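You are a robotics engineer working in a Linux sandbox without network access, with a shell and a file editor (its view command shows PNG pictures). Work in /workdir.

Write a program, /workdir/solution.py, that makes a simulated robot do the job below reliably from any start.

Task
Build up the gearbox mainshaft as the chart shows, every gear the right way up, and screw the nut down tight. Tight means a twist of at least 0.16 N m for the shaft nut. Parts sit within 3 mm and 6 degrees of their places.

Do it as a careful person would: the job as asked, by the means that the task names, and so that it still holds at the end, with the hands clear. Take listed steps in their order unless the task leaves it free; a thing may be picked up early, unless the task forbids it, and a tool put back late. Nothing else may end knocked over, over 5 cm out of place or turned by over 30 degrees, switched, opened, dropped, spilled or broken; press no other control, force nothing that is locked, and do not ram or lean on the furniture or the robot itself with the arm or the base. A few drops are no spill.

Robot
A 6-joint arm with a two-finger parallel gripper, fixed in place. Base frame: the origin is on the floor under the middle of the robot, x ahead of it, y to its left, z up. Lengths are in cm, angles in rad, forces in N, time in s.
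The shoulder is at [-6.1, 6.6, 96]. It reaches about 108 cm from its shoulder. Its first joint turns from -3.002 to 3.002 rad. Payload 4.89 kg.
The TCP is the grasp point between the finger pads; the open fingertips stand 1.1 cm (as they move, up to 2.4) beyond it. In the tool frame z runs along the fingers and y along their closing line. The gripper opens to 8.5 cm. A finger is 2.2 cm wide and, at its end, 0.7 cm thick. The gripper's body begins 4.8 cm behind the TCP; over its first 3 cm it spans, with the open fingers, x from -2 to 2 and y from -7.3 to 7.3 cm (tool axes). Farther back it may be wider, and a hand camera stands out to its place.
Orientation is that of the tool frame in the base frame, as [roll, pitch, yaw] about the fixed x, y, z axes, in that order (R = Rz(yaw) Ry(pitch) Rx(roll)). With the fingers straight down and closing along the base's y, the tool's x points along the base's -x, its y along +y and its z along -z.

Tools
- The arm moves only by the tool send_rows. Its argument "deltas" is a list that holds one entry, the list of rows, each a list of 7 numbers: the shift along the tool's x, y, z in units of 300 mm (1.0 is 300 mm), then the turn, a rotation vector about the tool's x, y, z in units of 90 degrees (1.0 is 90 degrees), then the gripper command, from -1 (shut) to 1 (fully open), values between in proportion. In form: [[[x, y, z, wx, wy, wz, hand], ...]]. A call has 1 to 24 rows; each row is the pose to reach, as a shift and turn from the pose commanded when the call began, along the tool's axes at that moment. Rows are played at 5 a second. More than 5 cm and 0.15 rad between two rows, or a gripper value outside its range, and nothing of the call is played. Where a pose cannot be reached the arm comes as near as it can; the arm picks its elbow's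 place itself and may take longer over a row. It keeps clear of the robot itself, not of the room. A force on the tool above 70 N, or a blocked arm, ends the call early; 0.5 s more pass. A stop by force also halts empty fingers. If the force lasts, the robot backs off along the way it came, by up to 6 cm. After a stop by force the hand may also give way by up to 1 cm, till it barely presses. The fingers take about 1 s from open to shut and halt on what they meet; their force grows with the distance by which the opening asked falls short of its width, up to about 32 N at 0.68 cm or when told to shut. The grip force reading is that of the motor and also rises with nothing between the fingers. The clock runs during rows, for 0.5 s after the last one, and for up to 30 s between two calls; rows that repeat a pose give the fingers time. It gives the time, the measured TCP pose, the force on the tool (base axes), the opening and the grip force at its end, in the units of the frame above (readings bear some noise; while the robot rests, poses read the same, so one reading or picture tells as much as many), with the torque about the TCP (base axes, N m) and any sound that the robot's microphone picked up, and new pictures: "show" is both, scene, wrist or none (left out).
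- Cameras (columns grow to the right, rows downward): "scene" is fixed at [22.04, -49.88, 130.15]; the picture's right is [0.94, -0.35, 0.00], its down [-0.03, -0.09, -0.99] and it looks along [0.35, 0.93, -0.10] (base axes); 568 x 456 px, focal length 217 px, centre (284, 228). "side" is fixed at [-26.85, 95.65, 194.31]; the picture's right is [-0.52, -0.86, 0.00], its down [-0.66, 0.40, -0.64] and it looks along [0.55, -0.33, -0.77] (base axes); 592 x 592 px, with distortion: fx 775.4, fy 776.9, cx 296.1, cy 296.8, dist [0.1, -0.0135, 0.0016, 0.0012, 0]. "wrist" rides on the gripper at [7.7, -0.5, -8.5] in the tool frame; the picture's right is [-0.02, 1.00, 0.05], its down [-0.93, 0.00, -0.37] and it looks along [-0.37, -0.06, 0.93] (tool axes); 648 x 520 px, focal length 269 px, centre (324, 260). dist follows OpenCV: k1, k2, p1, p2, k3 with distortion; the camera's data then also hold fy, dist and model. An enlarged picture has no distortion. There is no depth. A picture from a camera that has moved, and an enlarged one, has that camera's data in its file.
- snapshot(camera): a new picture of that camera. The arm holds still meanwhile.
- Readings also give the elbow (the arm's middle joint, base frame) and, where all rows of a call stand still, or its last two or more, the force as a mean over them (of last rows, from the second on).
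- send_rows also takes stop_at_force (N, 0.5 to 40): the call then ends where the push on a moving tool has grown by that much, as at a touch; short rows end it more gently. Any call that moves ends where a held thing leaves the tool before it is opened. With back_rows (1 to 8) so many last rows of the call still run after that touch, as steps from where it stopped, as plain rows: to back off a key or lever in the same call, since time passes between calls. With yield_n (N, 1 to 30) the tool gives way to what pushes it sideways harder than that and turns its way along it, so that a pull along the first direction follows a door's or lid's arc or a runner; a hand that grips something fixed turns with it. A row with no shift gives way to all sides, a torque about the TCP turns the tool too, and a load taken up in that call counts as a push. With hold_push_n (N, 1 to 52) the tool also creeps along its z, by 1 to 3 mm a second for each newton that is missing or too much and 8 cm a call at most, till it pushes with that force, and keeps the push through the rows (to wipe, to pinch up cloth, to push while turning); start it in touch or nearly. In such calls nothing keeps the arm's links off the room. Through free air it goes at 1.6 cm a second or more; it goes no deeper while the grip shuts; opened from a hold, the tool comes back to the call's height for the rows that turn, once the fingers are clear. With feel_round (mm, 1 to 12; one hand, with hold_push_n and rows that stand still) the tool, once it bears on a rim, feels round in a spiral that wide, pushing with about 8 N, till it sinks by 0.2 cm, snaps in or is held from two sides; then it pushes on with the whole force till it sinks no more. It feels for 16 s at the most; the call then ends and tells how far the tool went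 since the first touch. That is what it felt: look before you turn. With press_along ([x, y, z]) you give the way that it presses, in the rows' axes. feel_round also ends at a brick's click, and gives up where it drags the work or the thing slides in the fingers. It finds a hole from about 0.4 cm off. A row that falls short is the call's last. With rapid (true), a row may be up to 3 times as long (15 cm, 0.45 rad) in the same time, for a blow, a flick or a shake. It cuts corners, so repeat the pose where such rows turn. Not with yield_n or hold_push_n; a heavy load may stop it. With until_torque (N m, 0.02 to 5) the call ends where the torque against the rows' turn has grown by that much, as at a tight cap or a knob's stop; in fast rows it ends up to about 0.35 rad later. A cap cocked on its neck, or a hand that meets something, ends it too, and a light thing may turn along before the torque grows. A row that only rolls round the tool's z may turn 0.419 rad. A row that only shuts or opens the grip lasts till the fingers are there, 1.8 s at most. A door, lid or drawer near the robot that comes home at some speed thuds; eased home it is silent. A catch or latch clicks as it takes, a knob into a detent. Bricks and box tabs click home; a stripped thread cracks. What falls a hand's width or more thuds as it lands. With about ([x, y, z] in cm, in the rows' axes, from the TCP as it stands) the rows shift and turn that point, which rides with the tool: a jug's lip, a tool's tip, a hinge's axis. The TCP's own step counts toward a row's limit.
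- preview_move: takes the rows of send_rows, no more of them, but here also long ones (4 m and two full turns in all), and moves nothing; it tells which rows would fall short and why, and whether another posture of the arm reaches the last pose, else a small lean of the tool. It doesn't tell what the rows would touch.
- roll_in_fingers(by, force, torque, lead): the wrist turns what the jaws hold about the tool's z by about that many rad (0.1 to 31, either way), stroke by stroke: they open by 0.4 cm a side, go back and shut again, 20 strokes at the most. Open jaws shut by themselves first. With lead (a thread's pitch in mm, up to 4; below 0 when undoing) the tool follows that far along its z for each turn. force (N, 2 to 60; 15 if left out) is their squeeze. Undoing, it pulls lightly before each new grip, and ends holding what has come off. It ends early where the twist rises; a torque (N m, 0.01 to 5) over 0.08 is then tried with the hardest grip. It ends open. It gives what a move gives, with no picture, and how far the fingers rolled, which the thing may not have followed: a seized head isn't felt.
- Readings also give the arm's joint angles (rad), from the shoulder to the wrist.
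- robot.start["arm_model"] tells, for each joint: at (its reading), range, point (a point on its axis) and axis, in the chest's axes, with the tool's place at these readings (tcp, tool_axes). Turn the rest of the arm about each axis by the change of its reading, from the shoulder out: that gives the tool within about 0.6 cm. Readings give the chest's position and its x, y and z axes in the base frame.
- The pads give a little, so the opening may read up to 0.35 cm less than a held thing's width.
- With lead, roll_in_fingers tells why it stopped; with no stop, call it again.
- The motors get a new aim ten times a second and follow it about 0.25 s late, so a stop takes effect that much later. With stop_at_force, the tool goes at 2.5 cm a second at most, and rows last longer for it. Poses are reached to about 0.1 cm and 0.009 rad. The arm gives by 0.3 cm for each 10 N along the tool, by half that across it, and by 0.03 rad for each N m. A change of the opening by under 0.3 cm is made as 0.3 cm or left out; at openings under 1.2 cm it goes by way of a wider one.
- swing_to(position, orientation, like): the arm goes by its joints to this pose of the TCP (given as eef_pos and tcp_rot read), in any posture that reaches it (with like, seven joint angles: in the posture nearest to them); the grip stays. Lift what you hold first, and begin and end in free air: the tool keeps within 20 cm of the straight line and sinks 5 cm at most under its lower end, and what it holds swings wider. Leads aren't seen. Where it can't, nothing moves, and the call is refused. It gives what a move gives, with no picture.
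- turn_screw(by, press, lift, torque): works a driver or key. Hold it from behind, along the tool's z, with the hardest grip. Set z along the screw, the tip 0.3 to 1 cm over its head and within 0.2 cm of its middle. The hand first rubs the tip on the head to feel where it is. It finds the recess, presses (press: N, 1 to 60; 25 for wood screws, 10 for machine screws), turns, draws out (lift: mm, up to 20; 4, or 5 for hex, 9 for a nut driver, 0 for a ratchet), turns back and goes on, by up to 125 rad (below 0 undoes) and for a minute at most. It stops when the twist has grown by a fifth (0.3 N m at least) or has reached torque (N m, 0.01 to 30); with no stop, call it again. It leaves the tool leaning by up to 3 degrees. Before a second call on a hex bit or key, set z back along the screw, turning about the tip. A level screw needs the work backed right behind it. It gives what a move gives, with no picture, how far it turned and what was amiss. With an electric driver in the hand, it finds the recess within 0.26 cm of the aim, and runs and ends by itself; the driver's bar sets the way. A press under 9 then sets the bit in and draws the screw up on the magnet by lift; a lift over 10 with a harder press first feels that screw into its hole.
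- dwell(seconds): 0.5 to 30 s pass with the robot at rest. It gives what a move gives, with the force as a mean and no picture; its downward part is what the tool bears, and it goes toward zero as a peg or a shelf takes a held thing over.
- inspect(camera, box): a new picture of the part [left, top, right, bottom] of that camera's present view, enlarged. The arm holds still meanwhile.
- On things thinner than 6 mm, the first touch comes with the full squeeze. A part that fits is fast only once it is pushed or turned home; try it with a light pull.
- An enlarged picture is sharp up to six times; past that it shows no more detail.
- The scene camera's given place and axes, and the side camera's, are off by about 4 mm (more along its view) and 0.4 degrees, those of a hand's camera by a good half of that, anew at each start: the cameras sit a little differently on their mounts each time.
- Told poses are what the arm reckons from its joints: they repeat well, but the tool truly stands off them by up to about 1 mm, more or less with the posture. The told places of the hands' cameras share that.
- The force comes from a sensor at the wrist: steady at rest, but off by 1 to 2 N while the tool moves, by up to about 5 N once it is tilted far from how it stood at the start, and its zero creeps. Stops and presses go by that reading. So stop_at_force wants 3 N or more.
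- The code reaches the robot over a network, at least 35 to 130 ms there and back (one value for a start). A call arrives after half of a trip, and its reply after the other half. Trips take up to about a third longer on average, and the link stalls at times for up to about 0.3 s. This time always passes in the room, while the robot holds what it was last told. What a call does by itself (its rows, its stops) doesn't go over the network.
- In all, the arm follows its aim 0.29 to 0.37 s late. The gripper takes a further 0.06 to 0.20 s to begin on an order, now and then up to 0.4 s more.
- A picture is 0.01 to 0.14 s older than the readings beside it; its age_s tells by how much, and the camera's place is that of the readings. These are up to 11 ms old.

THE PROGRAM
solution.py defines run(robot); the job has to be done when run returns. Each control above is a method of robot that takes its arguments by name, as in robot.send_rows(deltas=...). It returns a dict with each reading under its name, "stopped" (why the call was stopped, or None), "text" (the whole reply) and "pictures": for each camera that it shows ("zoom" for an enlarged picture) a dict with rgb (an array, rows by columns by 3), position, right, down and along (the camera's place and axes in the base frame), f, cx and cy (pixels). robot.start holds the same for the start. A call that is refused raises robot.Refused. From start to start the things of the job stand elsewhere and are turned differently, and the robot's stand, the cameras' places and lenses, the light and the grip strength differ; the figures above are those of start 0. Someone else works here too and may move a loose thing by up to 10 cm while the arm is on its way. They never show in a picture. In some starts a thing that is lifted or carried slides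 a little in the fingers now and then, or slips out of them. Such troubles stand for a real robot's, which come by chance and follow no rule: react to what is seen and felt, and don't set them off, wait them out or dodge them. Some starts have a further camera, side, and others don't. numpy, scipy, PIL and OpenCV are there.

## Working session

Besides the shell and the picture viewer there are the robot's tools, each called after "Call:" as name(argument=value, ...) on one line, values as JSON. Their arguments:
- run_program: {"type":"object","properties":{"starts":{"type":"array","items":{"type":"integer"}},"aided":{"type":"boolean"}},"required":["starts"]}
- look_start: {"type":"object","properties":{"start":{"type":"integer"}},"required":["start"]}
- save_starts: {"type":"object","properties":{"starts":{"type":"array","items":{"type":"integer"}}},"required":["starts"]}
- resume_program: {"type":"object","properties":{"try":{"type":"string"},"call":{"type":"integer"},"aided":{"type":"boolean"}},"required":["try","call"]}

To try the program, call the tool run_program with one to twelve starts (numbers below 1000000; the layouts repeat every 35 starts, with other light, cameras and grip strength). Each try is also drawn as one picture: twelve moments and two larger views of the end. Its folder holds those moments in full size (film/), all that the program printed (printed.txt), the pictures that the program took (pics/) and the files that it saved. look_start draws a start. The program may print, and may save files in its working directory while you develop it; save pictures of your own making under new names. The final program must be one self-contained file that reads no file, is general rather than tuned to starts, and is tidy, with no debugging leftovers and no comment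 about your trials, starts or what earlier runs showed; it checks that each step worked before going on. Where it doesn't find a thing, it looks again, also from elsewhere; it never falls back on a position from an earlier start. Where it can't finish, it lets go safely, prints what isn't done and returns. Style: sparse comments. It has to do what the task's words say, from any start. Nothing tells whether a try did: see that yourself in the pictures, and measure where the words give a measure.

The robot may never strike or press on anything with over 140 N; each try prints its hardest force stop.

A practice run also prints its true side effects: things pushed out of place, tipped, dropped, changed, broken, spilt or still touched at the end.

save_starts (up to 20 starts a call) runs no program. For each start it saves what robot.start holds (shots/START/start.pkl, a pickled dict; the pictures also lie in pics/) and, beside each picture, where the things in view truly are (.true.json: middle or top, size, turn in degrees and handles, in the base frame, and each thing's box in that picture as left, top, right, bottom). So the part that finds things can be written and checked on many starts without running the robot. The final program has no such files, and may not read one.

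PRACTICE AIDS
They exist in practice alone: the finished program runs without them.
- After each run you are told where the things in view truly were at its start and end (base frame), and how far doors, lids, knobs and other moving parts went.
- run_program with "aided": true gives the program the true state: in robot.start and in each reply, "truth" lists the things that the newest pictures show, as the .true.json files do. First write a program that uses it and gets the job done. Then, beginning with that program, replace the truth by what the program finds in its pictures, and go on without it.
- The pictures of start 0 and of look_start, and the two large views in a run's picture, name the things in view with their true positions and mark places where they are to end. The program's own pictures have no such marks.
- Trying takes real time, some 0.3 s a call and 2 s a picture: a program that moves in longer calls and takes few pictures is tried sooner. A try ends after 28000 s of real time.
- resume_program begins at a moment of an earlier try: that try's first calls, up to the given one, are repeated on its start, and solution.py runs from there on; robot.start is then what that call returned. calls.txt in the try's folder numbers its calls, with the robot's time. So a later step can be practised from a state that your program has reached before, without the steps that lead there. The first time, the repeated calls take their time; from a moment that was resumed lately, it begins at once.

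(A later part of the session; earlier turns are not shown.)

```bash
cd /workdir; cat build.sh; wc -l dev/*.py; cat dev/motion.py
```

```text
cd /workdir/dev && cat motion.py vision0.py parts.py survey.py job.py log.py $1 > ../solution.py && python3 -m py_compile ../solution.py
    90 dev/base.py
    18 dev/dbg.py
    70 dev/exp1.py
    89 dev/exp2.py
    55 dev/exp3.py
     6 dev/exp4.py
    10 dev/exp5.py
    27 dev/exp6.py
   281 dev/job.py
    39 dev/log.py
    35 dev/meas.py
   252 dev/motion.py
    22 dev/ortho_all.py
    23 dev/ov.py
   170 dev/parts.py
     2 dev/st.py
    16 dev/summ.py
   188 dev/survey.py
    23 dev/t_chart.py
    22 dev/t_find.py
    13 dev/t_held.py
    38 dev/t_parts.py
    12 dev/t_plate.py
    11 dev/t_plate2.py
    28 dev/t_shaft.py
    11 dev/t_shaft2.py
    69 dev/tools.py
    25 dev/u.py
   267 dev/vision0.py
  1912 total
import itertools
from collections import Counter

import numpy as np
import cv2
from scipy.optimize import least_squares
from scipy.sparse.csgraph import dijkstra
from scipy.spatial import Delaunay
from scipy.spatial.transform import Rotation as Rot

UP = np.array([0., 0., 1.])
SHOULDER = np.array([6., 0., 96.])
STIFFNESS = 67.
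Q_LOW = np.array([-2.9, -1.6, 0.12, -1.1, 0.3, -2.9])
Q_HIGH = np.array([2.9, 1.9, 2.7, 4.7, 2.84, 2.9])


def heading(a):
    return np.array([np.cos(a), np.sin(a), 0.])


def wrap(a):
    return (a + np.pi) % (2 * np.pi) - np.pi


def tool(azimuth, lean=0.):
    """Tool axes with level jaws, the fingers leaning toward the azimuth and the camera behind them."""
    z = np.sin(lean) * heading(azimuth) - np.cos(lean) * UP
    y = heading(azimuth + np.pi / 2)
    return np.column_stack([np.cross(y, z), y, z])


def tip(width):
    """How far the fingertips stand beyond the TCP."""
    return np.sqrt(5.715 ** 2 - (width / 2 - 0.53) ** 2) - 3.27


def radial(p):
    """Azimuth of the arm's plane when its wrist is over p."""
    d = np.asarray(p)[:2] - SHOULDER[:2]
    return np.arctan2(d[1], d[0]) - np.arcsin(min(1., 13.4 / np.hypot(*d)))


def inverse(p, R):
    """Elbow-up joint angles for a tool pose, or None."""
    z = R[:, 2]
    wrist = p - 24.2 * z
    q1 = radial(wrist)
    u, v = heading(q1), heading(q1 + np.pi / 2)
    n = np.cross(z, v)
    n /= np.linalg.norm(n) + 1e-9
    k = wrist - 10 * n - SHOULDER
    a, b = k @ u, k[2]
    c = (a * a + b * b - 42.5 ** 2 - 39.2 ** 2) / (2 * 42.5 * 39.2)
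    if abs(c) > 1:
        return None
    q3 = np.arccos(c)
    q2 = np.arctan2(a, b) - np.arctan2(39.2 * np.sin(q3), 42.5 + 39.2 * c)
    q4 = wrap(q2 + q3 + np.pi / 2 - np.arctan2(n @ u, n[2]) - 1.8) + 1.8
    q6 = np.arctan2(np.cross(R[:, 0], n) @ z, -n @ R[:, 0])
    q = np.array([q1, q2, q3, q4, np.arccos(np.clip(z @ v, -1, 1)), q6])
    return q if np.all((q > Q_LOW) & (q < Q_HIGH)) else None


def forward(q):
    """TCP, tool axes and the links as capsules (end, end, radius)."""
    u, v = heading(q[0]), heading(q[0] + np.pi / 2)
    elbow = SHOULDER + 42.5 * (np.sin(q[1]) * u + np.cos(q[1]) * UP)
    k = elbow + 39.2 * (np.sin(q[1] + q[2]) * u + np.cos(q[1] + q[2]) * UP)
    a = q[1] + q[2] - q[3]
    n = np.cos(a) * u - np.sin(a) * UP
    knee = k + 13.4 * v
    wrist = knee + 10 * n
    z = np.cos(q[4]) * v + np.sin(q[4]) * np.cross(v, n)
    x = -np.cos(q[5]) * n - np.sin(q[5]) * np.cross(z, n)
    links = [(SHOULDER + 13.8 * v, elbow + 13.8 * v, 6.5), (elbow - 2 * v, elbow + 16 * v, 6.5),
             (elbow + 0.7 * v, k + 0.7 * v, 4.5), (k - 2.5 * v, knee, 4.6),
             (knee - 3 * n, wrist, 4.6), (wrist - 3 * z, wrist + 11 * z, 4.3)]
    return wrist + 24.2 * z, np.column_stack([x, np.cross(z, x), z]), links


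def grid(*spans, pitch=0.9):
    axes = [np.linspace(a, b, int(np.ceil(abs(b - a) / pitch)) + 1) for a, b in spans]
    return np.array(list(itertools.product(*axes)))


def hand_points(width, eye, eye_axes):
    """Points on the gripper and its camera, in the tool frame."""
    h, t = width / 2, tip(width)
    back = [(h + 0.75, t, 1.1), (h + 1.3, t - 1.2, 0.7), (h + 1.4, t - 3.5, 1.1), (h + 3.05, t - 4.3, 1.4),
            (h + 3.1, t - 5.4, 1.4), (6.5 + 0.2 * h, -8., 1.4), (4., -9.5, 1.4)]
    knuckle = [(h + 1.4, t - 4.2, 1.95), (1.5, -7., 1.95)]
    finger = [grid((-1.1, 1.1), (h, h + 0.7), (t - 3.75, t), pitch=0.75)]
    for line in (back, knuckle):
        for a, b in zip(line, line[1:]):
            finger += [[(s * x, y, z) for y, z, x in np.linspace(a, b, 4)] for s in (-1, 1)]
    finger = np.vstack(finger)
    ring = np.arange(16) * np.pi / 8
    body = [np.c_[3.8 * np.cos(ring), 3.8 * np.sin(ring), np.full(16, z)] for z in (-9.6, -11.5, -13.5)]
    cube = eye + grid((-1.3, 1.3), (-1.3, 1.3), (-2.6, 0.), pitch=1.3) @ eye_axes.T
    return np.vstack([finger, finger * [1, -1, 1], *body, cube, np.linspace(eye - [0, 0, 0.8], [3.8, 0, -11.], 5),
                      grid((-1.4, 1.4), (-2., 2.), (-4.8, -4.8)), grid((-5.4, -5.4), (-1.8, 1.8), (-11.7, -7.9))])


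class Room:
    """The bench top, upright blocks with round ends standing on it, and the chart."""

    def __init__(self, top):
        self.top = top
        self.blocks = {}
        self.chart = None

    def put(self, key, a, b, radius, top):
        self.blocks[key] = np.r_[a[:2], b[:2], radius, top]

    def distance(self, points, skip=()):
        d = np.full(len(points), 99.) if 'bench' in skip else points[:, 2] - self.top
        rows = [b for key, b in self.blocks.items() if key not in skip and b[5] > points[:, 2].min() - 8]
        if rows:
            B = np.array(rows)
            span = B[:, 2:4] - B[:, :2]
            rel = points[:, None, :2] - B[:, :2]
            along = np.clip((rel * span).sum(-1) / ((span ** 2).sum(-1) + 1e-9), 0, 1)
            side = np.linalg.norm(rel - along[..., None] * span, axis=-1) - B[:, 4]
            above = points[:, 2:] - B[:, 5]
            gap = np.hypot(np.maximum(side, 0), np.maximum(above, 0)) + np.minimum(np.maximum(side, above), 0)
            d = np.minimum(d, gap.min(1))
        if self.chart is not None:
            d = np.minimum(d, (points @ self.chart[:, :3].T - self.chart[:, 3]).max(1))
        return d

    def put_chart(self, foot, away, half_width):
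        across = np.cross(UP, away)
        front = 0.49 * UP - 0.87 * away
        self.chart = np.array([np.r_[n, n @ foot + reach] for n, reach in
                               ((front, 0), (across, half_width), (-across, half_width), (UP, 27.5), (away, 25))])


class Blocked(Exception):
    pass


class Arm:
    def __init__(self, robot):
        self.robot = robot
        self.read(robot.start)
        self.aim = self.p, self.R
        self.opening = min(self.width, 8.5)
        self.load = np.zeros((0, 3))
        camera = robot.start['pictures']['wrist']
        self.eye = self.R.T @ (camera['position'] - self.p)
        self.eye_axes = self.R.T @ np.column_stack([camera['right'], camera['down'], camera['along']])
        self.shapes = {}
        self.room = None

    def read(self, reply):
        self.reply = reply
        self.p = np.array(reply['eef_pos'], float)
        self.R = Rot.from_euler('xyz', reply['tcp_rot']).as_matrix()
        self.q = np.delete(reply['joint angles'], 2)
        self.force = np.array(reply.get('mean force', reply['contact_force']), float)
        self.width = reply['gripper_width']
        return reply

    def shape(self, width):
        key = round(float(width), 1)
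        if key not in self.shapes:
            self.shapes[key] = hand_points(key, self.eye, self.eye_axes)
        return self.shapes[key]

    def clearance(self, q, width, skip=(), load=None):
        """Least distance from the room: of the hand and its load, and of the links less a margin."""
        p, R, links = forward(q)
        points = self.shape(width) if load is None else np.vstack([self.shape(width), load])
        spots = np.vstack([np.linspace(a, b, 12) for a, b, _ in links])
        radii = np.repeat([r for _, _, r in links], 12) + 1.
        return min(self.room.distance(p + points @ R.T, skip).min(), (self.room.distance(spots) - radii).min())

    def send(self, poses, **options):
        """Plays tool poses; returns False if the call was stopped or fell short. Moves that feel for a touch are straight."""
        for k in range(0, len(poses), 24):
            p0, R0 = self.aim
            rows = [[*(R0.T @ (p - p0) / 30), *(Rot.from_matrix(R0.T @ R).as_rotvec() / (np.pi / 2)),
                     float(np.clip(self.opening / 4.25 - 1, -1, 1))] for p, R in poses[k:k + 24]]
            reply = self.read(self.robot.send_rows(deltas=[np.array(rows).tolist()], **options))
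            p, R = self.aim = poses[k:k + 24][-1]
            if reply['stopped'] or 'out of reach' in reply['text']:
                way = (p - p0) / (np.linalg.norm(p - p0) + 1e-9)
                self.aim = (p0 + way * (way @ (self.p - p0)), R) if "on the row's line" in reply['text'] else (self.p, self.R)
                return False
        return True

    def line(self, p=None, R=None, step=4., rest=0, **options):
        p0, R0 = self.aim
        p, R = p0 if p is None else np.asarray(p, float), R0 if R is None else R
        turn = Rot.from_matrix(R0.T @ R).as_rotvec()
        n = int(max(np.linalg.norm(p - p0) / step, np.linalg.norm(turn) / 0.13)) + 1
        poses = [(p0 + (p - p0) * s, R0 @ Rot.from_rotvec(turn * s).as_matrix()) for s in np.arange(1, n + 1) / n]
        return self.send(poses + poses[-1:] * rest, **options)

    def jaws(self, width, rest=2):
        self.opening = width
        return self.line(rest=rest)

    def way_is_free(self, a, b, margin):
        n = int(np.abs((b - a) * [90, 80, 55, 35, 30, 10]).sum() / 2.) + 1
        steps = sorted(range(1, n + 1), key=lambda k: -(k & -k))
        return all(self.clearance(a + (b - a) * k / n, self.width, load=self.load) > margin for k in steps)

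    def plan(self, goal):
        """Joint waypoints to the goal: straight if that is free, else by raised and drawn-in poses."""
        start = self.q
        margin = min(2., *(self.clearance(q, self.width, load=self.load) - 0.3 for q in (start, goal)))
        nodes = [start, goal]
        for q in (start, goal, (start + goal) / 2):
            p, R, _ = forward(q)
            for rise, back in itertools.product((0, 6, 14, 24, 34), (0, 10, 22, 36)):
                via = inverse(p + rise * UP - back * heading(q[0]), R)
                if (rise or back) and via is not None and self.clearance(via, self.width, load=self.load) > margin + 0.3:
                    nodes.append(via)
        N = np.array(nodes)
        cost = np.linalg.norm((N[:, None] - N) * [90, 80, 55, 35, 30, 10], axis=-1) + 6
        np.fill_diagonal(cost, 0)
        free = set()
        while True:
            length, before = dijkstra(cost, indices=0, return_predecessors=True)
            if not np.isfinite(length[1]):
                raise Blocked('no free way for the arm')
            route = [1]
            while route[0]:
                route.insert(0, before[route[0]])
            for i, j in zip(route, route[1:]):
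                if (i, j) not in free and not self.way_is_free(N[i], N[j], margin):
                    cost[i, j] = cost[j, i] = np.inf
                    break
                free.add((i, j))
            else:
                return N[route]

    def travel(self, p, R, rest=1, **options):
        goal = inverse(p, R)
        if goal is None:
            raise Blocked('pose out of reach')
        if np.linalg.norm(self.p - self.aim[0]) > 0.15:
            self.aim = self.p, self.R
        route, poses = self.plan(goal), []
        for a, b in zip(route, route[1:]):
            fine = [forward(a + (b - a) * s)[:2] for s in np.linspace(0, 1, 9)]
            n = int(8 * max(max(np.linalg.norm(f[0] - g[0]) / 4.3, Rot.from_matrix(f[1].T @ g[1]).magnitude() / 0.13)
                            for f, g in zip(fine, fine[1:]))) + 1
            poses += [forward(a + (b - a) * min(k, n) / n)[:2] for k in range(1, n + 2)]
        return self.send(poses[:-1] + [(p, R)] * rest, **options)
```

```bash
cd /workdir; cat dev/job.py
```

```text
class Setback(Exception):
    """A step failed in a way that another attempt may mend."""


class Grasp:
    """How the hand holds a level part: its lean, and the part's foot in the tool frame."""

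    def __init__(self, kind, lean, raised):
        self.kind, self.lean = kind, lean
        self.width, low, middle = kind.grip
        self.gape = min(self.width + 1.2, 8.5)
        self.low = low if raised else max(low, 0.03)
        rise, slope = middle - self.low, max(np.tan(lean), 1e-3)
        ahead = (min(rise / slope, 2.2 * np.cos(lean)) - rise * slope) / 2
        self.held = [1.1, 0, tip(self.width)] + np.array([ahead, 0, -self.low]) @ tool(0, lean)

    def pose(self, foot, azimuth):
        R = tool(azimuth, self.lean)
        return foot - R @ self.held, R


class Job:
    def __init__(self, robot):
        self.robot = robot
        self.arm = Arm(robot)
        self.bench = Bench(robot, self.arm)
        self.grasp = None

    def shaft_clearance(self, grasp, seat):
        shaft, body = self.bench.shaft, self.arm.shape(grasp.width)
        p, R = grasp.pose(shaft, radial(shaft))
        body = p + body[body[:, 2] < -4.7] @ R.T
        return min(self.bench.room.distance(body + z * UP).min() for z in np.arange(seat - 0.2, SHAFT_TOP, 1.))

    def bench_clearance(self, grasp, foot, azimuth, thing=None):
        """Room for the hand on its way down to a part on the bench."""
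        arm, skip = self.arm, ('bench', (thing, 0), (thing, 1))
        p, R = grasp.pose(foot, azimuth)
        qs = [inverse(p + rise * UP, R) for rise in (0, 3, 7)]
        if any(q is None or q[2] < 0.25 for q in qs):
            return -1.
        body = arm.shape(grasp.gape)
        return min(arm.clearance(qs[0], grasp.width, skip), *(arm.clearance(q, grasp.gape, skip) for q in qs),
                   (p + body[body[:, 2] < -4.7] @ R.T)[:, 2].min() - self.bench.shaft[2])

    def choose_grasp(self, thing, seat=None):
        """The grasp and azimuth with most room, at the part and, with a seat given, on the way down the shaft."""
        kind, options = thing.kind, []
        raised = thing.p[2] > self.bench.shaft[2] + 0.6
        upright = kind.shape.hexagon or (kind.height < 0.5 and not raised)
        azimuths = (np.arctan2(thing.R[1, 0], thing.R[0, 0]) + np.radians(np.arange(0, 360, 60)) if kind.shape.hexagon else
                    radial(thing.p) + np.radians(np.arange(-154, 155, 7)))
        for lean in np.radians([0] if upright and seat else [0, 15, 25, 30, 35, 38, 40, 42, 44, 46]):
            grasp = Grasp(kind, lean, raised)
            roomy = self.shaft_clearance(grasp, seat) if seat else 1.
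            for azimuth in azimuths if roomy > 0.4 else ():
                free = self.bench_clearance(grasp, thing.p, azimuth, thing)
                if free > (0.25 if seat else 0.):
                    merit = min(free, 1.5) + min(free, 0.6) + 1.5 * min(roomy, 1.1) - 0.15 * abs(wrap(azimuth - radial(thing.p)))
                    options.append((merit - lean * (0.2 if seat else 2.), grasp, azimuth))
                    options[-1] += (free, roomy)  #DEV
        if options: _o = max(options, key=lambda o: o[0]); log('  grasp lean %.0f turn %.0f free %.2f shaft %.2f of %d' % (np.degrees(_o[1].lean), np.degrees(wrap(_o[2] - radial(thing.p))), _o[3], _o[4], len(options)))  #DEV
        return max(options, key=lambda option: option[0])[1:3] if options else None

    def holding(self):
        return self.grasp is not None and abs(self.arm.width - self.grasp.width + 0.15) < 0.45

    def check_hold(self):
        if not self.holding():
            say('LOST')  #DEV
            raise Setback('it is not in the fingers')

    def foot(self):
        return self.arm.p + self.arm.R @ self.grasp.held

    def carry(self, foot, azimuth):
        arrived = self.arm.travel(*self.grasp.pose(foot, azimuth))
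        self.check_hold()
        if not arrived:
            say('NOT THERE')  #DEV
            raise Setback('the arm was stopped')

    def pick(self, thing, grasp, azimuth):
        arm, bench, kind = self.arm, self.bench, thing.kind
        arm.opening = grasp.gape
        arm.travel(*grasp.pose(thing.p + 7 * UP, azimuth), rest=4)
        view = bench.zoom(thing.p, kind.radius + 1, kind.height)
        seen = Thing(kind, thing.p, thing.R).search(view, sheet(np.zeros(3), 0.8, 0.08).reshape(-1, 3), 0.05)
        seen.fit(view, seen.play(0.1), (0.12, 0.08, 0.05, 0.04))
        log('  look', seen.p - thing.p, 'm %.2f' % seen.match, true(kind, seen.p))  #DEV
        bench.forget(thing)
        if seen.match < 0.5 or np.linalg.norm(seen.p - thing.p) > 0.6:
            raise Setback('it is not where it lay')
        arm.line(*grasp.pose(seen.p + (max(kind.height - grasp.low, 3) + 0.6) * UP, azimuth), step=2.)
        if not arm.line(*grasp.pose(seen.p - 0.03 * UP, azimuth), step=0.4, stop_at_force=8) and (arm.p + arm.R @ grasp.held - seen.p)[2] > 0.2:
            say('bumped')  #DEV
            arm.line(*grasp.pose(seen.p + 7 * UP, azimuth))
            raise Setback('the hand met something')
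        say('down %s' % ((arm.p + arm.R @ grasp.held - seen.p) @ turned(azimuth)))  #DEV
        self.close(grasp)
        arm.line(arm.aim[0] + 6.5 * UP, step=2.)
        say('lifted')  #DEV
        self.check_hold()

    def close(self, grasp):
        arm, self.grasp = self.arm, grasp
        arm.jaws(grasp.width - 1.)
        arm.load = grasp.held + grasp.kind.radius * circle(12) @ arm.R
        say('shut')  #DEV
        self.check_hold()

    def let_go(self, away):
        arm = self.arm
        arm.jaws(self.grasp.gape, rest=1)
        arm.load, self.grasp = np.zeros((0, 3)), None
        arm.line(arm.aim[0] + 7 * away, step=2., rest=2)

    def look_in_hand(self, azimuth):
        """Corrects the grasp by how the part is seen to sit between the pads."""
        arm, grasp, kind, foot = self.arm, self.grasp, self.grasp.kind, self.foot()
        view = self.bench.zoom(foot - 0.5 * UP, kind.radius + 0.5, kind.height + 1)
        seen = find_held(view, kind, foot, azimuth)
        tilt = np.arcsin(seen.R[:, 2] @ heading(azimuth))
        log('  in hand', (seen.p - foot) @ turned(azimuth), 'tilt %.1f m %.2f' % (np.degrees(tilt), seen.match), true(kind, foot), 'SLID' * bool(np.linalg.norm(seen.p - foot) > .2 or abs(tilt) > .03)); keep('hand', view, kind.name, foot, azimuth)  #DEV
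        if seen.match > 0.55:
            grasp.held = (seen.p - arm.p) @ arm.R
            grasp.low -= (seen.p - foot)[2]
            grasp.lean += tilt * (abs(tilt) > 0.025)

    def sink(self, base, azimuth, goal, gentle=()):
        """Lowers the part's foot to a height over the base, slowly near the gentle heights; False at a touch."""
        arm = self.arm
        heights = [(arm.aim[0] + arm.aim[1] @ self.grasp.held - base)[2]]
        start = self.grasp.pose(base + heights[0] * UP, azimuth)
        if np.linalg.norm(start[0] - arm.aim[0]) > 0.01:
            arm.line(*start, step=0.3)
        while heights[-1] > goal:
            z = heights[-1]
            heights.append(max(goal, z - 2, *(min(z - 0.1, mark + 0.35) for mark in gentle if z > mark - 0.3)))
        through = arm.send([self.grasp.pose(base + z * UP, azimuth) for z in heights[1:] + heights[-1:] * 2], stop_at_force=4.5)
        say('%s z %.2f off %s' % ('sank' if through else 'STOP', (self.foot() - base)[2], ((self.foot() - base) @ turned(azimuth))[:2]))  #DEV
        self.check_hold()
        return through

    def feel_middle(self, foot, azimuth, play):
        """Touches the shaft with the near and the far side of the bore; returns the shift to midway between."""
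        arm, way, ends, rest = self.arm, heading(azimuth), [], self.arm.force
        for sign in (1, -1):
            for reach in np.arange(play + 0.1, play + 0.6, 0.1):
                arm.line(*self.grasp.pose(foot + sign * reach * way, azimuth), step=0.3, rest=2)
                self.check_hold()
                log('    probe %+.2f at %+.3f' % (sign * reach, (self.foot() - foot) @ way), (arm.force - rest) @ turned(azimuth))  #DEV
                if sign * (rest - arm.force) @ way > 1.5:
                    break
            ends.append((self.foot() - foot) @ way)
        log('  felt %.3f play %.3f of %.3f' % (np.mean(ends), np.ptp(ends) / 2, play))  #DEV
        return np.mean(ends) * way

    def thread(self, seat):
        """Carries the held part over the shaft's tip and centres it above the step that fills its bore."""
        kind, axis, azimuth = self.grasp.kind, self.bench.shaft, radial(self.bench.shaft)
        self.carry(axis + (SHAFT_TOP + 2.5) * UP, azimuth)
        self.arm.line(self.arm.aim[0] - 1.2 * UP, rest=2)
        self.check_hold()
        self.look_in_hand(azimuth)
        self.check_room(seat)
        entry, play = kind.entry(seat)
        if play:
            self.sink(axis, azimuth, entry + 0.9)
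            self.look_in_hand(azimuth)
            self.check_room(seat)
            if (self.foot() - axis)[2] < entry + 1.5 or self.sink(axis, azimuth, entry + 0.9):
                axis = axis + self.feel_middle(axis + (entry + 0.9) * UP, azimuth, play)
        self.slide_home(axis, seat)

    def check_room(self, seat):
        if self.shaft_clearance(self.grasp, seat) < 0.1 or (self.grasp.kind.shape.hexagon and abs(self.grasp.lean) > 0.2):
            raise Setback('it has shifted too far in the fingers')

    def slide_home(self, axis, seat):
        arm, grasp, azimuth = self.arm, self.grasp, radial(self.bench.shaft)
        entry = grasp.kind.entry(seat)[0]

        def landing():
            return seat + max(-grasp.low, 0.2 * (grasp.kind.bore > 2))

        for _ in range(6):
            self.sink(axis, azimuth, seat - 0.5, (entry, landing(), seat - 0.2, (self.foot() - axis)[2] - 0.1))
            if (self.foot() - axis)[2] < landing() + 0.25:
                return
            self.look_in_hand(azimuth)
            height = (self.foot() - axis)[2]
            if height < landing() + 0.25:
                return
            self.check_room(seat)
            arm.line(*grasp.pose(axis + (height - 0.2) * UP, azimuth), step=0.2, rest=2)
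            say('  pressed z %.2f off %s' % ((self.foot() - axis)[2], ((self.foot() - axis) @ turned(azimuth))[:2]))  #DEV
            axis = np.r_[self.foot()[:2], axis[2]]
            arm.line(*grasp.pose(axis + (height + 0.15) * UP, azimuth), step=0.2)
        raise Setback('it sticks on the shaft')

    def lay_down(self, seat):
        """Sets the held part down where it can be grasped afresh."""
        arm, bench, grasp, kind = self.arm, self.bench, self.grasp, self.grasp.kind
        if np.hypot(*(self.foot() - bench.shaft)[:2]) < 3:
            arm.line(arm.aim[0] + max(SHAFT_TOP + 3 - (self.foot() - bench.shaft)[2], 0) * UP, stop_at_force=25)
            self.check_hold()
            if (self.foot() - bench.shaft)[2] < SHAFT_TOP + 2:
                raise Setback('it sticks on the shaft')
        for place in bench.free_places(kind):
            free, azimuth = max((min(self.bench_clearance(grasp, place, radial(place) + turn), 1.5) - 0.05 * abs(turn), radial(place) + turn)
                                for turn in np.radians(np.arange(-140, 141, 7)))
            laid = Thing(kind, place, turned(azimuth))
            if free > 0.1 and self.choose_grasp(laid, seat):
                log('  lay down at', place)  #DEV
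                self.carry(place + 6.5 * UP, azimuth)
                self.look_in_hand(azimuth) if 0 else None  #DEV
                self.sink(place, azimuth, -0.6, (0, -0.3))
                self.let_go(UP)
                bench.note(laid)
                return
        raise Trouble('there is no free place to lay it down')

    def on_shaft(self, kind, height):
        """The part as it is seen near a height on the shaft."""
        place = self.bench.shaft + height * UP
        view = self.bench.zoom(place - 0.5 * UP, kind.radius + 1, kind.height + 2)
        things = [Thing(kind, place + rise * UP, turned(angle)).fit(view, [0.1, 0.1, 0.2, 0, 0, kind.shape.hexagon], (0.2, 0.12, 0.08, 0.05, 0.04))
                  for rise in (0, 0.3, 0.6, 0.9) for angle in np.radians([0, 15, 30, 45] if kind.shape.hexagon else [0])]
        seen = max(things, key=lambda thing: thing.match)
        log('  SEATED', seen.p - place, 'm %.2f' % seen.match, [(round(float((t.p - place)[2]), 2), round(float(t.match), 2)) for t in things[:4]], true(kind, place)); keep('seat', view, kind.name, place, 0)  #DEV
        return seen

    def fit_part(self, name, seat):
        arm, bench, kind, near = self.arm, self.bench, KINDS[name], self.bench.shaft
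        for _ in range(7):
            log('=====', name, seat)  #DEV
            try:
                if self.holding():
                    self.lay_down(seat)
                bench.seek([name], near)
                things = [thing for thing in bench.things if thing.kind.name == name]
                if not things:
                    raise Trouble('it was not found')
                for direct, thing in itertools.product((seat, None), things):
                    plan = self.choose_grasp(thing, direct)
                    if plan:
                        break
                else:
                    raise Trouble('there is no room to grasp it')
                if thing.kind.inverted:
                    raise Trouble('it lies upside down')
                near = thing.p
                self.pick(thing, *plan)
                if not direct:
                    continue
                self.thread(seat)
                if kind.shape.hexagon:
                    self.tighten()
                self.let_go(-arm.R[:, 2])
                self.on_shaft(kind, seat - 0.9 * kind.shape.hexagon)
                bench.room.put((name, seat), bench.shaft, bench.shaft, kind.radius, bench.shaft[2] + seat + kind.height)
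                return
            except Setback as setback:
                log('SETBACK', setback); print('setback', name, setback)  #DEV
                if self.grasp and not self.holding():
                    near = self.foot()
                    self.let_go(-arm.R[:, 2] if np.hypot(*(near - bench.shaft)[:2]) < 3 else UP)
                    log('   lost at', near, 'now', true(kind, near, self.robot))  #DEV
        raise Trouble('it could not be fitted')

    def tighten(self):
        arm = self.arm
        for _ in range(4):
            reply = arm.read(self.robot.roll_in_fingers(by=22, lead=NUT_PITCH, torque=NUT_TORQUE))
            arm.aim = arm.p, arm.R
            say('rolled z %.2f' % (self.foot() - self.bench.shaft)[2])  #DEV
            if 'twist' in reply['text']:
                break
```

```bash
cd /workdir; cat dev/parts.py dev/survey.py
```

```text
class Kind:
    """A part's shape, and its grip: width, height of the pads' low corner and of the contact over the foot."""

    def __init__(self, name, profile, grip, teeth=None, hexagon=False, inverted=False):
        self.name, self.grip, self.teeth, self.inverted = name, grip, teeth, inverted
        self.shape = Lathe(profile, hexagon)
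        self.bore, self.radius, self.height = self.shape.profile[:, 0].min(), *self.shape.profile[:, :2].max(0)

    def entry(self, seat):
        """The height at which the bore gets snug, and its play on the shaft just above."""
        if self.bore < 1:
            return 27.55, 0.
        height = 21.7 if self.bore < 1.3 else 14.35 if self.bore < 1.5 else seat + (3.4 if self.bore < 2 else 0.55)
        return height, self.bore - (0.8 if height > 21 else 1.2 if height > 14 else 1.4)


def bore(radius, height, bevel=0.12):
    return [(radius + bevel, 0, 1), (radius, bevel, 0.5), (radius, height - bevel, 0.5), (radius + bevel, height, 1)]


def ring(inner, outer, height, bevel=0.1, seal=()):
    return (bore(inner, height, bevel) + [(r, height, 1) for r in seal] + [(outer, height - 0.03, 1), (outer, 0.03, 0.4)]
            + [(r, 0, 1) for r in seal[::-1]])


def plain_gear(inner, boss, outer):
    return bore(inner, 2.2) + [(boss, 2.18, 1), (boss, 1.2, 0.4), (outer, 1.2, -1), (outer, 0, -1)]


def cone_gear(outer):
    return bore(1.725, 3.4) + [(2.045, 3.4, 1), (2.25, 3.1, 0.3), (2.25, 2.55, 0.3), (2.6, 2.5, -1), (2.6, 2.2, -1),
                               (outer, 2.2, -1), (outer, 0.85, -1), (2.3, 0.85, 0.4), (2.3, 0.02, 1)]


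def mirrored(profile):
    height = max(z for _, z, _ in profile)
    points = [(r, height - z, weight) for r, z, weight in profile]
    return points[3::-1] + points[:3:-1]


HUB = [(1.545, 0.3, 1), (1.425, 0.42, 0.5), (1.425, 1.38, 0.5), (1.545, 1.5, 1), (2.855, 1.5, 0.4), (2.855, 1.68, 0.4),
       (2.97, 1.8, 1), (3.2, 1.8, 1), (3.2, 1.3, 0.3), (3.05, 1.3, -1), (3.05, 0.5, -1), (3.2, 0.5, 0.3), (3.2, 0, 0.4),
       (2.855, 0, -1), (2.855, 0.3, -1)]
KINDS = {kind.name: kind for kind in (
    Kind('large bearing', ring(1.425, 2.9, 1.4, 0.12, (1.905, 2.52)), (5.8, 0.15, 0.8)),
    Kind('thrust washer', ring(1.425, 2.4, 0.4), (4.8, -0.5, 0.2)),
    Kind('gear bush', ring(1.425, 1.7, 3.4, 0.07), (3.4, 0.9, 2.2)),
    Kind('first gear', cone_gear(4.55), (4.5, 2.5, 2.9), teeth=41),
    Kind('baulk ring', bore(2.3, 0.8, 0.1) + [(2.65, 0.77, 1), (2.65, 0.4, -1), (2.65, 0.03, 0.4)], (5.3, 0.1, 0.5)),
    Kind('synchro hub', HUB, (6.4, 0.15, 1.)),
    Kind('second gear', mirrored(cone_gear(3.95)), (7.85, 0.6, 1.9), teeth=35),
    Kind('third gear', plain_gear(1.225, 2., 3.55), (7.05, 0.15, 0.7), teeth=32),
    Kind('wide spacer', ring(1.225, 1.6, 1.6), (3.2, 0.15, 0.9)),
    Kind('fourth gear', plain_gear(1.225, 2., 3.05), (6.05, 0.15, 0.7), teeth=27),
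    Kind('blue shim', ring(1.225, 1.9, 0.4), (3.8, -0.45, 0.2)),
    Kind('small bearing', ring(1.225, 2.35, 1.2, 0.12, (1.7, 1.975)), (4.7, 0.15, 0.7)),
    Kind('narrow spacer', ring(0.825, 1.4, 1.), (2.8, 0.15, 0.6)),
    Kind('fifth gear', plain_gear(0.825, 1.6, 2.55), (5.05, 0.15, 0.7), teeth=23),
    Kind('lock washer', ring(0.825, 1.5, 0.4), (3., -0.3, 0.2)),
    Kind('shaft nut', [(0.82, 0, 0.4), (0.82, 1.3, 1), (1.35, 1.3, 1), (1.35, 0, 0.4)], (2.7, 0.3, 0.8), hexagon=True))}
UPTURNED = [Kind(kind.name, mirrored(kind.shape.profile.tolist()), kind.grip, kind.teeth, inverted=True)
            for kind in KINDS.values() if kind.teeth]

# The chart's order, with the height over the bench at which each part comes to rest.
CHART = [('large bearing', 4.4), ('thrust washer', 5.8), ('gear bush', 6.2), ('first gear', 6.2), ('baulk ring', 8.75),
         ('synchro hub', 9.3), ('baulk ring', 10.8), ('gear bush', 10.8), ('second gear', 10.8), ('thrust washer', 14.2),
         ('third gear', 14.6), ('wide spacer', 16.8), ('fourth gear', 18.4), ('blue shim', 20.6), ('small bearing', 21.),
         ('narrow spacer', 22.2), ('fifth gear', 23.2), ('lock washer', 25.4), ('shaft nut', 26.9)]
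NUT_HOME, NUT_PITCH, NUT_TORQUE = 26., 1.5, 0.3
SHAFT = Lathe([(0, 28, 0), (0.5, 28, 1), (0.8, 27.55, 0), (0.8, 25.8, 1), (0.8, 22.2, 0.3), (1.2, 21.7, 0), (1.2, 14.6, 0.3),
               (1.4, 14.35, 0), (1.4, 4.4, 0.3), (2, 4.4, -1), (2, 2.5, -1), (3.58, 2.5, 0.3), (3.58, 1.2, -1), (0, 1.2, 0)])
SHAFT_TOP = 28.
PLATE = 12., 15., 1.2
RAIL_TOP = 1.2
LEVEL = np.eye(3)


def turned(angle):
    return Rot.from_rotvec(angle * UP).as_matrix()


class Thing:
    def __init__(self, kind, p, R=LEVEL):
        self.kind, self.p, self.R = kind, p, R
        self.match = self.evidence = 0.

    def play(self, height):
        """How far the pose of a part at rest may be off."""
        tilt = 0.05 if self.kind.height < 0.5 else 0
        return [1, 1, height + tilt, tilt, tilt, self.kind.shape.hexagon]

    def search(self, view, shifts, slack):
        support = self.kind.shape.support(view, self.p, self.R, shifts, slack)
        self.p, self.match = self.p + shifts[support.argmax()], support.max()
        return self

    def fit(self, view, freedom, reaches):
        self.p, self.R, _, _ = self.kind.shape.fit([view], self.p, self.R, freedom, reaches)
        return self.judge(view)

    def judge(self, view):
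        """Sets match, the share of the outline that the picture shows, and evidence, which also grows with its length."""
        kind = self.kind
        _, pixels, normals, weights, index = kind.shape.seen(view, self.p, self.R)
        if len(pixels) < 40:
            self.match = self.evidence = 0.
            return self
        tolerance = np.hypot(0.6, 0.03 * view.scale(self.p))
        offset, _ = view.nearest_edges(pixels, normals, np.full(len(pixels), 2 * tolerance))
        spots = pixels + offset[:, None] * normals
        across, along = (np.linalg.norm(np.log(view.sample(spots + 1.3 * way) / view.sample(spots - 1.3 * way)), axis=-1) / 1.7
                         for way in (normals, normals[:, ::-1] * [1, -1]))
        votes = saturate(np.maximum(across - along, 0)) / (1 + (offset / tolerance) ** 4)
        if kind.teeth and (view.eye - self.p) @ self.R[:, 2] > 15:
            rim = kind.shape.profile[kind.shape.profile[:, 0].argmax(), 1] * UP + (kind.radius - 0.2) * circle(256)
            waves = np.linalg.norm(np.fft.rfft(view.tones(self.p + rim @ self.R.T)[0], axis=0), axis=1) ** 2
            votes, weights = np.r_[votes, min(1., 2 * waves[kind.teeth] / (waves[18:48].sum() + 1e-6))], np.r_[weights, 150]
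        self.match, self.evidence = votes @ weights / weights.sum(), (votes - 0.35) @ weights / 72
        return self


def round_spots(view, centre, half):
    """Middles of the circles that a square of the bench shows, the plainest first."""
    pitch = 0.06
    points = sheet(centre + 1.8 * UP, half, pitch)
    tones, shown = view.tones(points)
    dy, dx = np.gradient(cv2.GaussianBlur(tones, (0, 0), 0.6), axis=(0, 1))
    slope = (dx + 1j * dy) ** 2
    power = np.abs(slope).sum(-1) + 1e-9
    field = shown * slope.sum(-1) / power * saturate(np.sqrt(power))
    response = 0
    for radius in (0.87, 1.28, 1.48, 1.64, 1.78, 2., 2.35, 2.95):
        x, y, _ = np.moveaxis(sheet(np.zeros(3), radius + 0.08, pitch), -1, 0)
        kernel = annulus(radius - 0.08, radius + 0.08, pitch) * np.exp(2j * np.arctan2(y, x))
        response = np.maximum(response, spread(field.real, kernel.real) + spread(field.imag, kernel.imag))
    peaks = (response > 0.25) & (response == cv2.dilate(response, np.ones((15, 15))))
    return points[peaks][np.argsort(-response[peaks])]


def identify(view, spot, bench):
    """The part, lying flat on the bench or on a rail, that best explains the view round a spot."""
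    ray, shifts = (spot - view.eye) / (spot - view.eye)[2], sheet(np.zeros(3), 0.48, 0.08).reshape(-1, 3)
    things = [Thing(kind, spot + (bench + base + kind.height - spot[2]) * ray - kind.height * UP, turned(angle)).search(view, shifts, 0.05)
              for kind in [*KINDS.values(), *UPTURNED]
              for base in ((0, RAIL_TOP) if kind.height < 0.5 else (0,))
              for angle in (np.radians([0, 15, 30, 45]) if kind.shape.hexagon else (0,))]
    best = max(thing.match for thing in things)
    things = [thing.fit(view, thing.play(0.04), (0.12, 0.08, 0.05)) for thing in things if thing.match >= 0.7 * best]
    return max(things, key=lambda thing: thing.evidence - 0.4 * thing.kind.inverted)


def find_held(view, kind, foot, azimuth):
    """The part between the pads, where it may have slid and tilted; its x runs along the azimuth."""
    axes, pivot = turned(azimuth), kind.grip[2] * UP
    shifts = (grid((-0.4, 0.4), (0, 0), (-0.8, 0.8), pitch=0.04) * [2, 1, 1]) @ axes.T
    things = []
    for tilt in np.radians(np.arange(-30, 31, 1.5)):
        R = axes @ Rot.from_rotvec([0, tilt, 0]).as_matrix()
        things.append(Thing(kind, foot + pivot - R @ pivot, R).search(view, shifts, 0.03))

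    def merit(thing):
        return thing.match - 0.1 * np.linalg.norm(thing.p - foot) - 0.3 * abs(thing.R[2, 0])

    def best(things):
        return max((thing.fit(view, [0.2, 0.05, 0.2, 0, 0.05, 0], (0.15, 0.1, 0.07, 0.05, 0.04, 0.03)) for thing in things), key=merit)

    rough = best(sorted(things, key=merit)[-8:] + things[19:22] + [Thing(kind, foot, axes)])
    return best(Thing(kind, rough.p + step * (rough.p + pivot - view.eye), rough.R) for step in (-0.03, -0.015, 0, 0.015, 0.03))


class Trouble(Exception):
    pass


class Bench:
    """What the hand's camera has found: the shaft, the fixed things round it and the loose parts."""

    def __init__(self, robot, arm):
        self.robot, self.arm = robot, arm
        self.lens = View(robot.start['pictures']['wrist'])
        self.mount = np.zeros(6)
        self.shaft = self.way = self.room = None
        self.things, self.places = [], []

    def pixels(self, points, p, R):
        d = ((points - p) @ R - self.arm.eye) @ self.arm.eye_axes
        return self.lens.centre + self.lens.f * d[:, :2] / np.maximum(d[:, 2:], 1e-3)

    def snapshot(self):
        return View(self.robot.snapshot(camera='wrist')['pictures']['wrist'], self.mount)

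    def zoom(self, centre, radius, height=0.):
        rim = centre + radius * circle(12)
        size = self.lens.size
        pixels = np.clip(self.pixels(np.vstack([rim, rim + height * UP]), self.arm.p, self.arm.R), 0, size)
        half = size / 2 * np.clip((np.ptp(pixels, axis=0) / size).max(), 1 / 6, 1)
        middle = np.clip((pixels.min(0) + pixels.max(0)) / 2, half, size - half)
        box = [int(round(edge)) for edge in np.r_[middle - half, middle + half]]
        return View(self.robot.inspect(camera='wrist', box=box)['pictures']['zoom'], self.mount, self.shaft)

    def sees(self, p, R, centre, radius, flattest=0.75):
        """Whether a disc of the bench is well in view: past the fingers and, if it is small, past the shaft."""
        eye, rim = p + R @ self.arm.eye, centre + radius * circle(12)
        rays, slant = (rim - eye) @ R, np.hypot(*(eye - centre)[:2]) / (eye - centre)[2]
        return (self.lens.shows(self.pixels(rim, p, R)).all() and np.all(-rays[:, 0] < 0.68 * rays[:, 2])
                and 0.15 * (radius < 8) <= slant < flattest and (radius > 8 or self.room.distance(np.linspace(centre, eye, 20)[5:]).min() > 2.5))

    def look(self, centre, radius, side=0.):
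        """An enlarged picture of a disc of the bench; side turns the viewpoint round it."""
        arm = self.arm
        if side or not self.sees(arm.p, arm.R, centre, radius):
            poses = []
            for turn, slant, lean, distance in itertools.product(np.arange(-2, 2.1, 0.4), (0.2, 0.35, 0.5, 0.62, 0.75, 0.9), (-0.1, 0.1), (26, 40, 45)):
                azimuth = radial(centre) + turn
                R = tool(azimuth, slant + lean)
                p = centre - distance * tool(azimuth, slant)[:, 2] - R @ arm.eye
                poses.append((abs(turn - side) + abs(slant - 0.3) + 10 * max(slant - 0.62, 0) + abs(distance - 41) / 30 + lean, p, R))
            for _, p, R in sorted(poses, key=lambda pose: pose[0]):
                q = inverse(p, R)
                if q is not None and q[2] > 0.3 and self.sees(p, R, centre, radius, 1.3) and arm.clearance(q, 8.5) > 2.5:
                    arm.opening = 8.5
                    arm.travel(p, R, rest=2)
                    break
            else:
                return None
        return self.zoom(centre, radius, 2.5)

    def hover(self, eye, azimuth):
        for lean in np.arange(0.05, 0.8, 0.08):
            R = tool(azimuth, lean)
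            q = inverse(eye - R @ self.arm.eye, R)
            if q is not None and q[2] > 0.3:
                self.arm.travel(eye - R @ self.arm.eye, R, rest=2)
                break
        return self.snapshot()

    def find_shaft(self):
        arm, level = self.arm, SHOULDER[2] - 21
        arm.opening, arm.room = 8.5, Room(level + 3)
        views = [View(self.robot.start['pictures'][name]) for name in ('wrist', 'scene')]
        facing = np.arctan2(*(arm.p - SHOULDER)[1::-1])
        for turn in (0., 0.7, -0.7, 1.4, -1.4):
            if turn:
                views.append(self.hover(SHOULDER + 38 * heading(facing + turn) + 32 * UP, facing + turn))
            spot = spot_plate(views, level)
            if spot is None:
                continue
            arm.room.put('shaft', spot, spot, 14, level + SHAFT_TOP + 1)
            views.append(self.hover(spot - 12 * heading(radial(spot) + turn / 2) + 42 * UP, radial(spot) + turn / 2))
            plate = measure_plate(views[-1], spot)
            if plate and self.measure_shaft(*plate):
                return
        raise Trouble('the shaft was not found')

    def measure_shaft(self, plate, way):
        """Views from all round fix both the shaft and how the camera sits on the hand."""
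        arm, shaft, wide, close = self.arm, plate - PLATE[2] * UP, [], []
        arm.room.put('shaft', shaft, shaft, 2.5, shaft[2] + SHAFT_TOP + 0.8)
        for turn, lean, *offset in ((0, 0, 0, 0, 5.5), (-1, 0, 3, 6, 4.5), (-2.1, 0, 0, 0, 5), (1, 0, 3, -6, 4.5), (2.1, 0, 0, 0, 5),
                                    (0.8, 0.77, 2, 0, 5), (0, 0.77, 2, 0, 5), (-0.8, 0.77, 2, 0, 5)):
            R = tool(radial(shaft) + turn, lean)
            p = shaft + SHAFT_TOP * UP - R @ offset
            if inverse(p, R) is not None:
                arm.travel(p, R, rest=4)
                wide.append(self.snapshot())
                close.append(self.zoom(shaft + 20 * UP, 2, 9))
        match, shaft, mount = fit_shaft(wide, close, shaft)
        if match < 0.44:
            return False
        self.shaft, self.way, self.mount = shaft, way, mount
        self.room = room = arm.room = Room(shaft[2] + 3.5)
        for radius, top in ((0.8, SHAFT_TOP), (1.2, 22), (1.4, 14.5), (2.2, 4.4), (3.6, 2.5), (5.2, 2.3)):
            room.put(('shaft', top), shaft, shaft, radius, shaft[2] + top)
        across = np.cross(UP, way)
        for k in range(-2, 3):
            middle = shaft + 2.35 * k * way
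            room.put(('plate', k), middle - 6.3 * across, middle + 6.3 * across, 1.4, shaft[2] + PLATE[2])
        for corner in itertools.product((-4.7, 4.7), (-6.2, 6.2)):
            bolt = shaft + corner[0] * way + corner[1] * across
            room.put(corner, bolt, bolt, 0.9, shaft[2] + 2)
        room.put_chart(*find_chart(wide, shaft, way), 22)
        return True

    def note(self, thing):
        for other in [other for other in self.things if np.hypot(*(other.p - thing.p)[:2]) < max(other.kind.radius, thing.kind.radius)]:
            self.forget(other)
        self.things.append(thing)
        profile = thing.kind.shape.profile
        self.room.put((thing, 0), thing.p, thing.p, thing.kind.radius, thing.p[2] + profile[profile[:, 0] > thing.kind.radius - 0.3, 1].max())
        self.room.put((thing, 1), thing.p, thing.p, profile[profile[:, 1] > thing.kind.height - 0.5, 0].max(), thing.p[2] + thing.kind.height)

    def forget(self, thing):
        self.things.remove(thing)
        del self.room.blocks[thing, 0], self.room.blocks[thing, 1]

    def examine(self, spot, side=0.):
        """Looks closely at a spot and notes the parts that lie there."""
        centre = np.r_[spot[:2], self.shaft[2]]
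        view = self.look(centre, 5.2, side)
        things = [identify(view, spot, centre[2]) for spot in round_spots(view, centre, 5)[:3]] if view else []
        for thing in sorted(things, key=lambda thing: thing.evidence):
            if thing.match > (0.62 if thing.kind.shape.hexagon else 0.52):
                self.note(thing)

    def scan(self, centres, side=0.):
        """Looks over squares of the bench for parts that aren't noted yet."""
        views = []
        for centre in centres:
            view = self.look(centre, 16, side)
            if view is None:
                continue
            views.append(view)
            for spot in round_spots(view, centre, 21)[:30]:
                if self.room.distance(np.array([[*spot[:2], self.shaft[2]]]), skip=('bench',))[0] > 0.5:
                    thing = identify(view, spot, self.shaft[2])
                    if thing.match > 0.42:
                        self.examine(thing.p)
        return views

    def squares(self, depths, offsets):
        return [self.shaft + depth * self.way + offset * np.cross(UP, self.way) for offset in offsets for depth in depths]

    def missing(self, names):
        return Counter(names) - Counter(thing.kind.name for thing in self.things)

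    def survey(self):
        views = self.scan(self.squares((-9, 10), (-39, -13, 13, 39)))
        self.seek([name for name, _ in CHART], self.shaft)
        self.places = [thing.p for thing in self.things]
        for k, (a, b) in enumerate(find_rails(views, self.shaft, self.way, self.things)):
            self.room.put(('rail', k), a, b, 0.8, self.shaft[2] + RAIL_TOP)
            self.room.put(('rail foot', k), a, b, 1.6, self.shaft[2] + 0.4)

    def seek(self, names, near):
        """Scans outward from a place, and again from other sides, till the named parts are all noted."""
        centres = sorted(self.squares((-14, 0, 14), (-46, -23, 0, 23, 46)), key=lambda centre: np.linalg.norm(centre - near))
        for side, centre in itertools.product((0.7, -0.7), [np.r_[near[:2], self.shaft[2]]] + centres):
            if not self.missing(names):
                break
            self.scan([centre], side)

    def free_places(self, kind):
        """Places to lay a part down, with most room first: on a rail for a thin one, else amid where the parts lay."""
        places = np.array(self.places)
        if kind.height < 0.5:
            return [place for place in places if place[2] > self.shaft[2] + 0.6 and
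                    all(np.hypot(*(thing.p - place)[:2]) > thing.kind.radius + kind.radius + 0.5 for thing in self.things)]
        spots = sheet(self.shaft, 50, 2.).reshape(-1, 3)
        spots = spots[(Delaunay(places[:, :2]).find_simplex(spots[:, :2]) >= 0) & (np.abs(np.hypot(*(spots - SHOULDER)[:, :2].T) - 68) < 14)]

        def room(spot):
            approach = spot - np.arange(0, 17, 2)[:, None] * heading(radial(spot))
            return min((self.room.distance(approach, ('bench',)) - np.r_[max(kind.radius, 3) + 2, np.full(8, 4)]).min(),
                       np.linalg.norm(approach - self.shaft, axis=1).min() - 13)

        return sorted(spots[self.room.distance(spots, ('bench',)) > kind.radius + 1], key=room, reverse=True)[:25]
```

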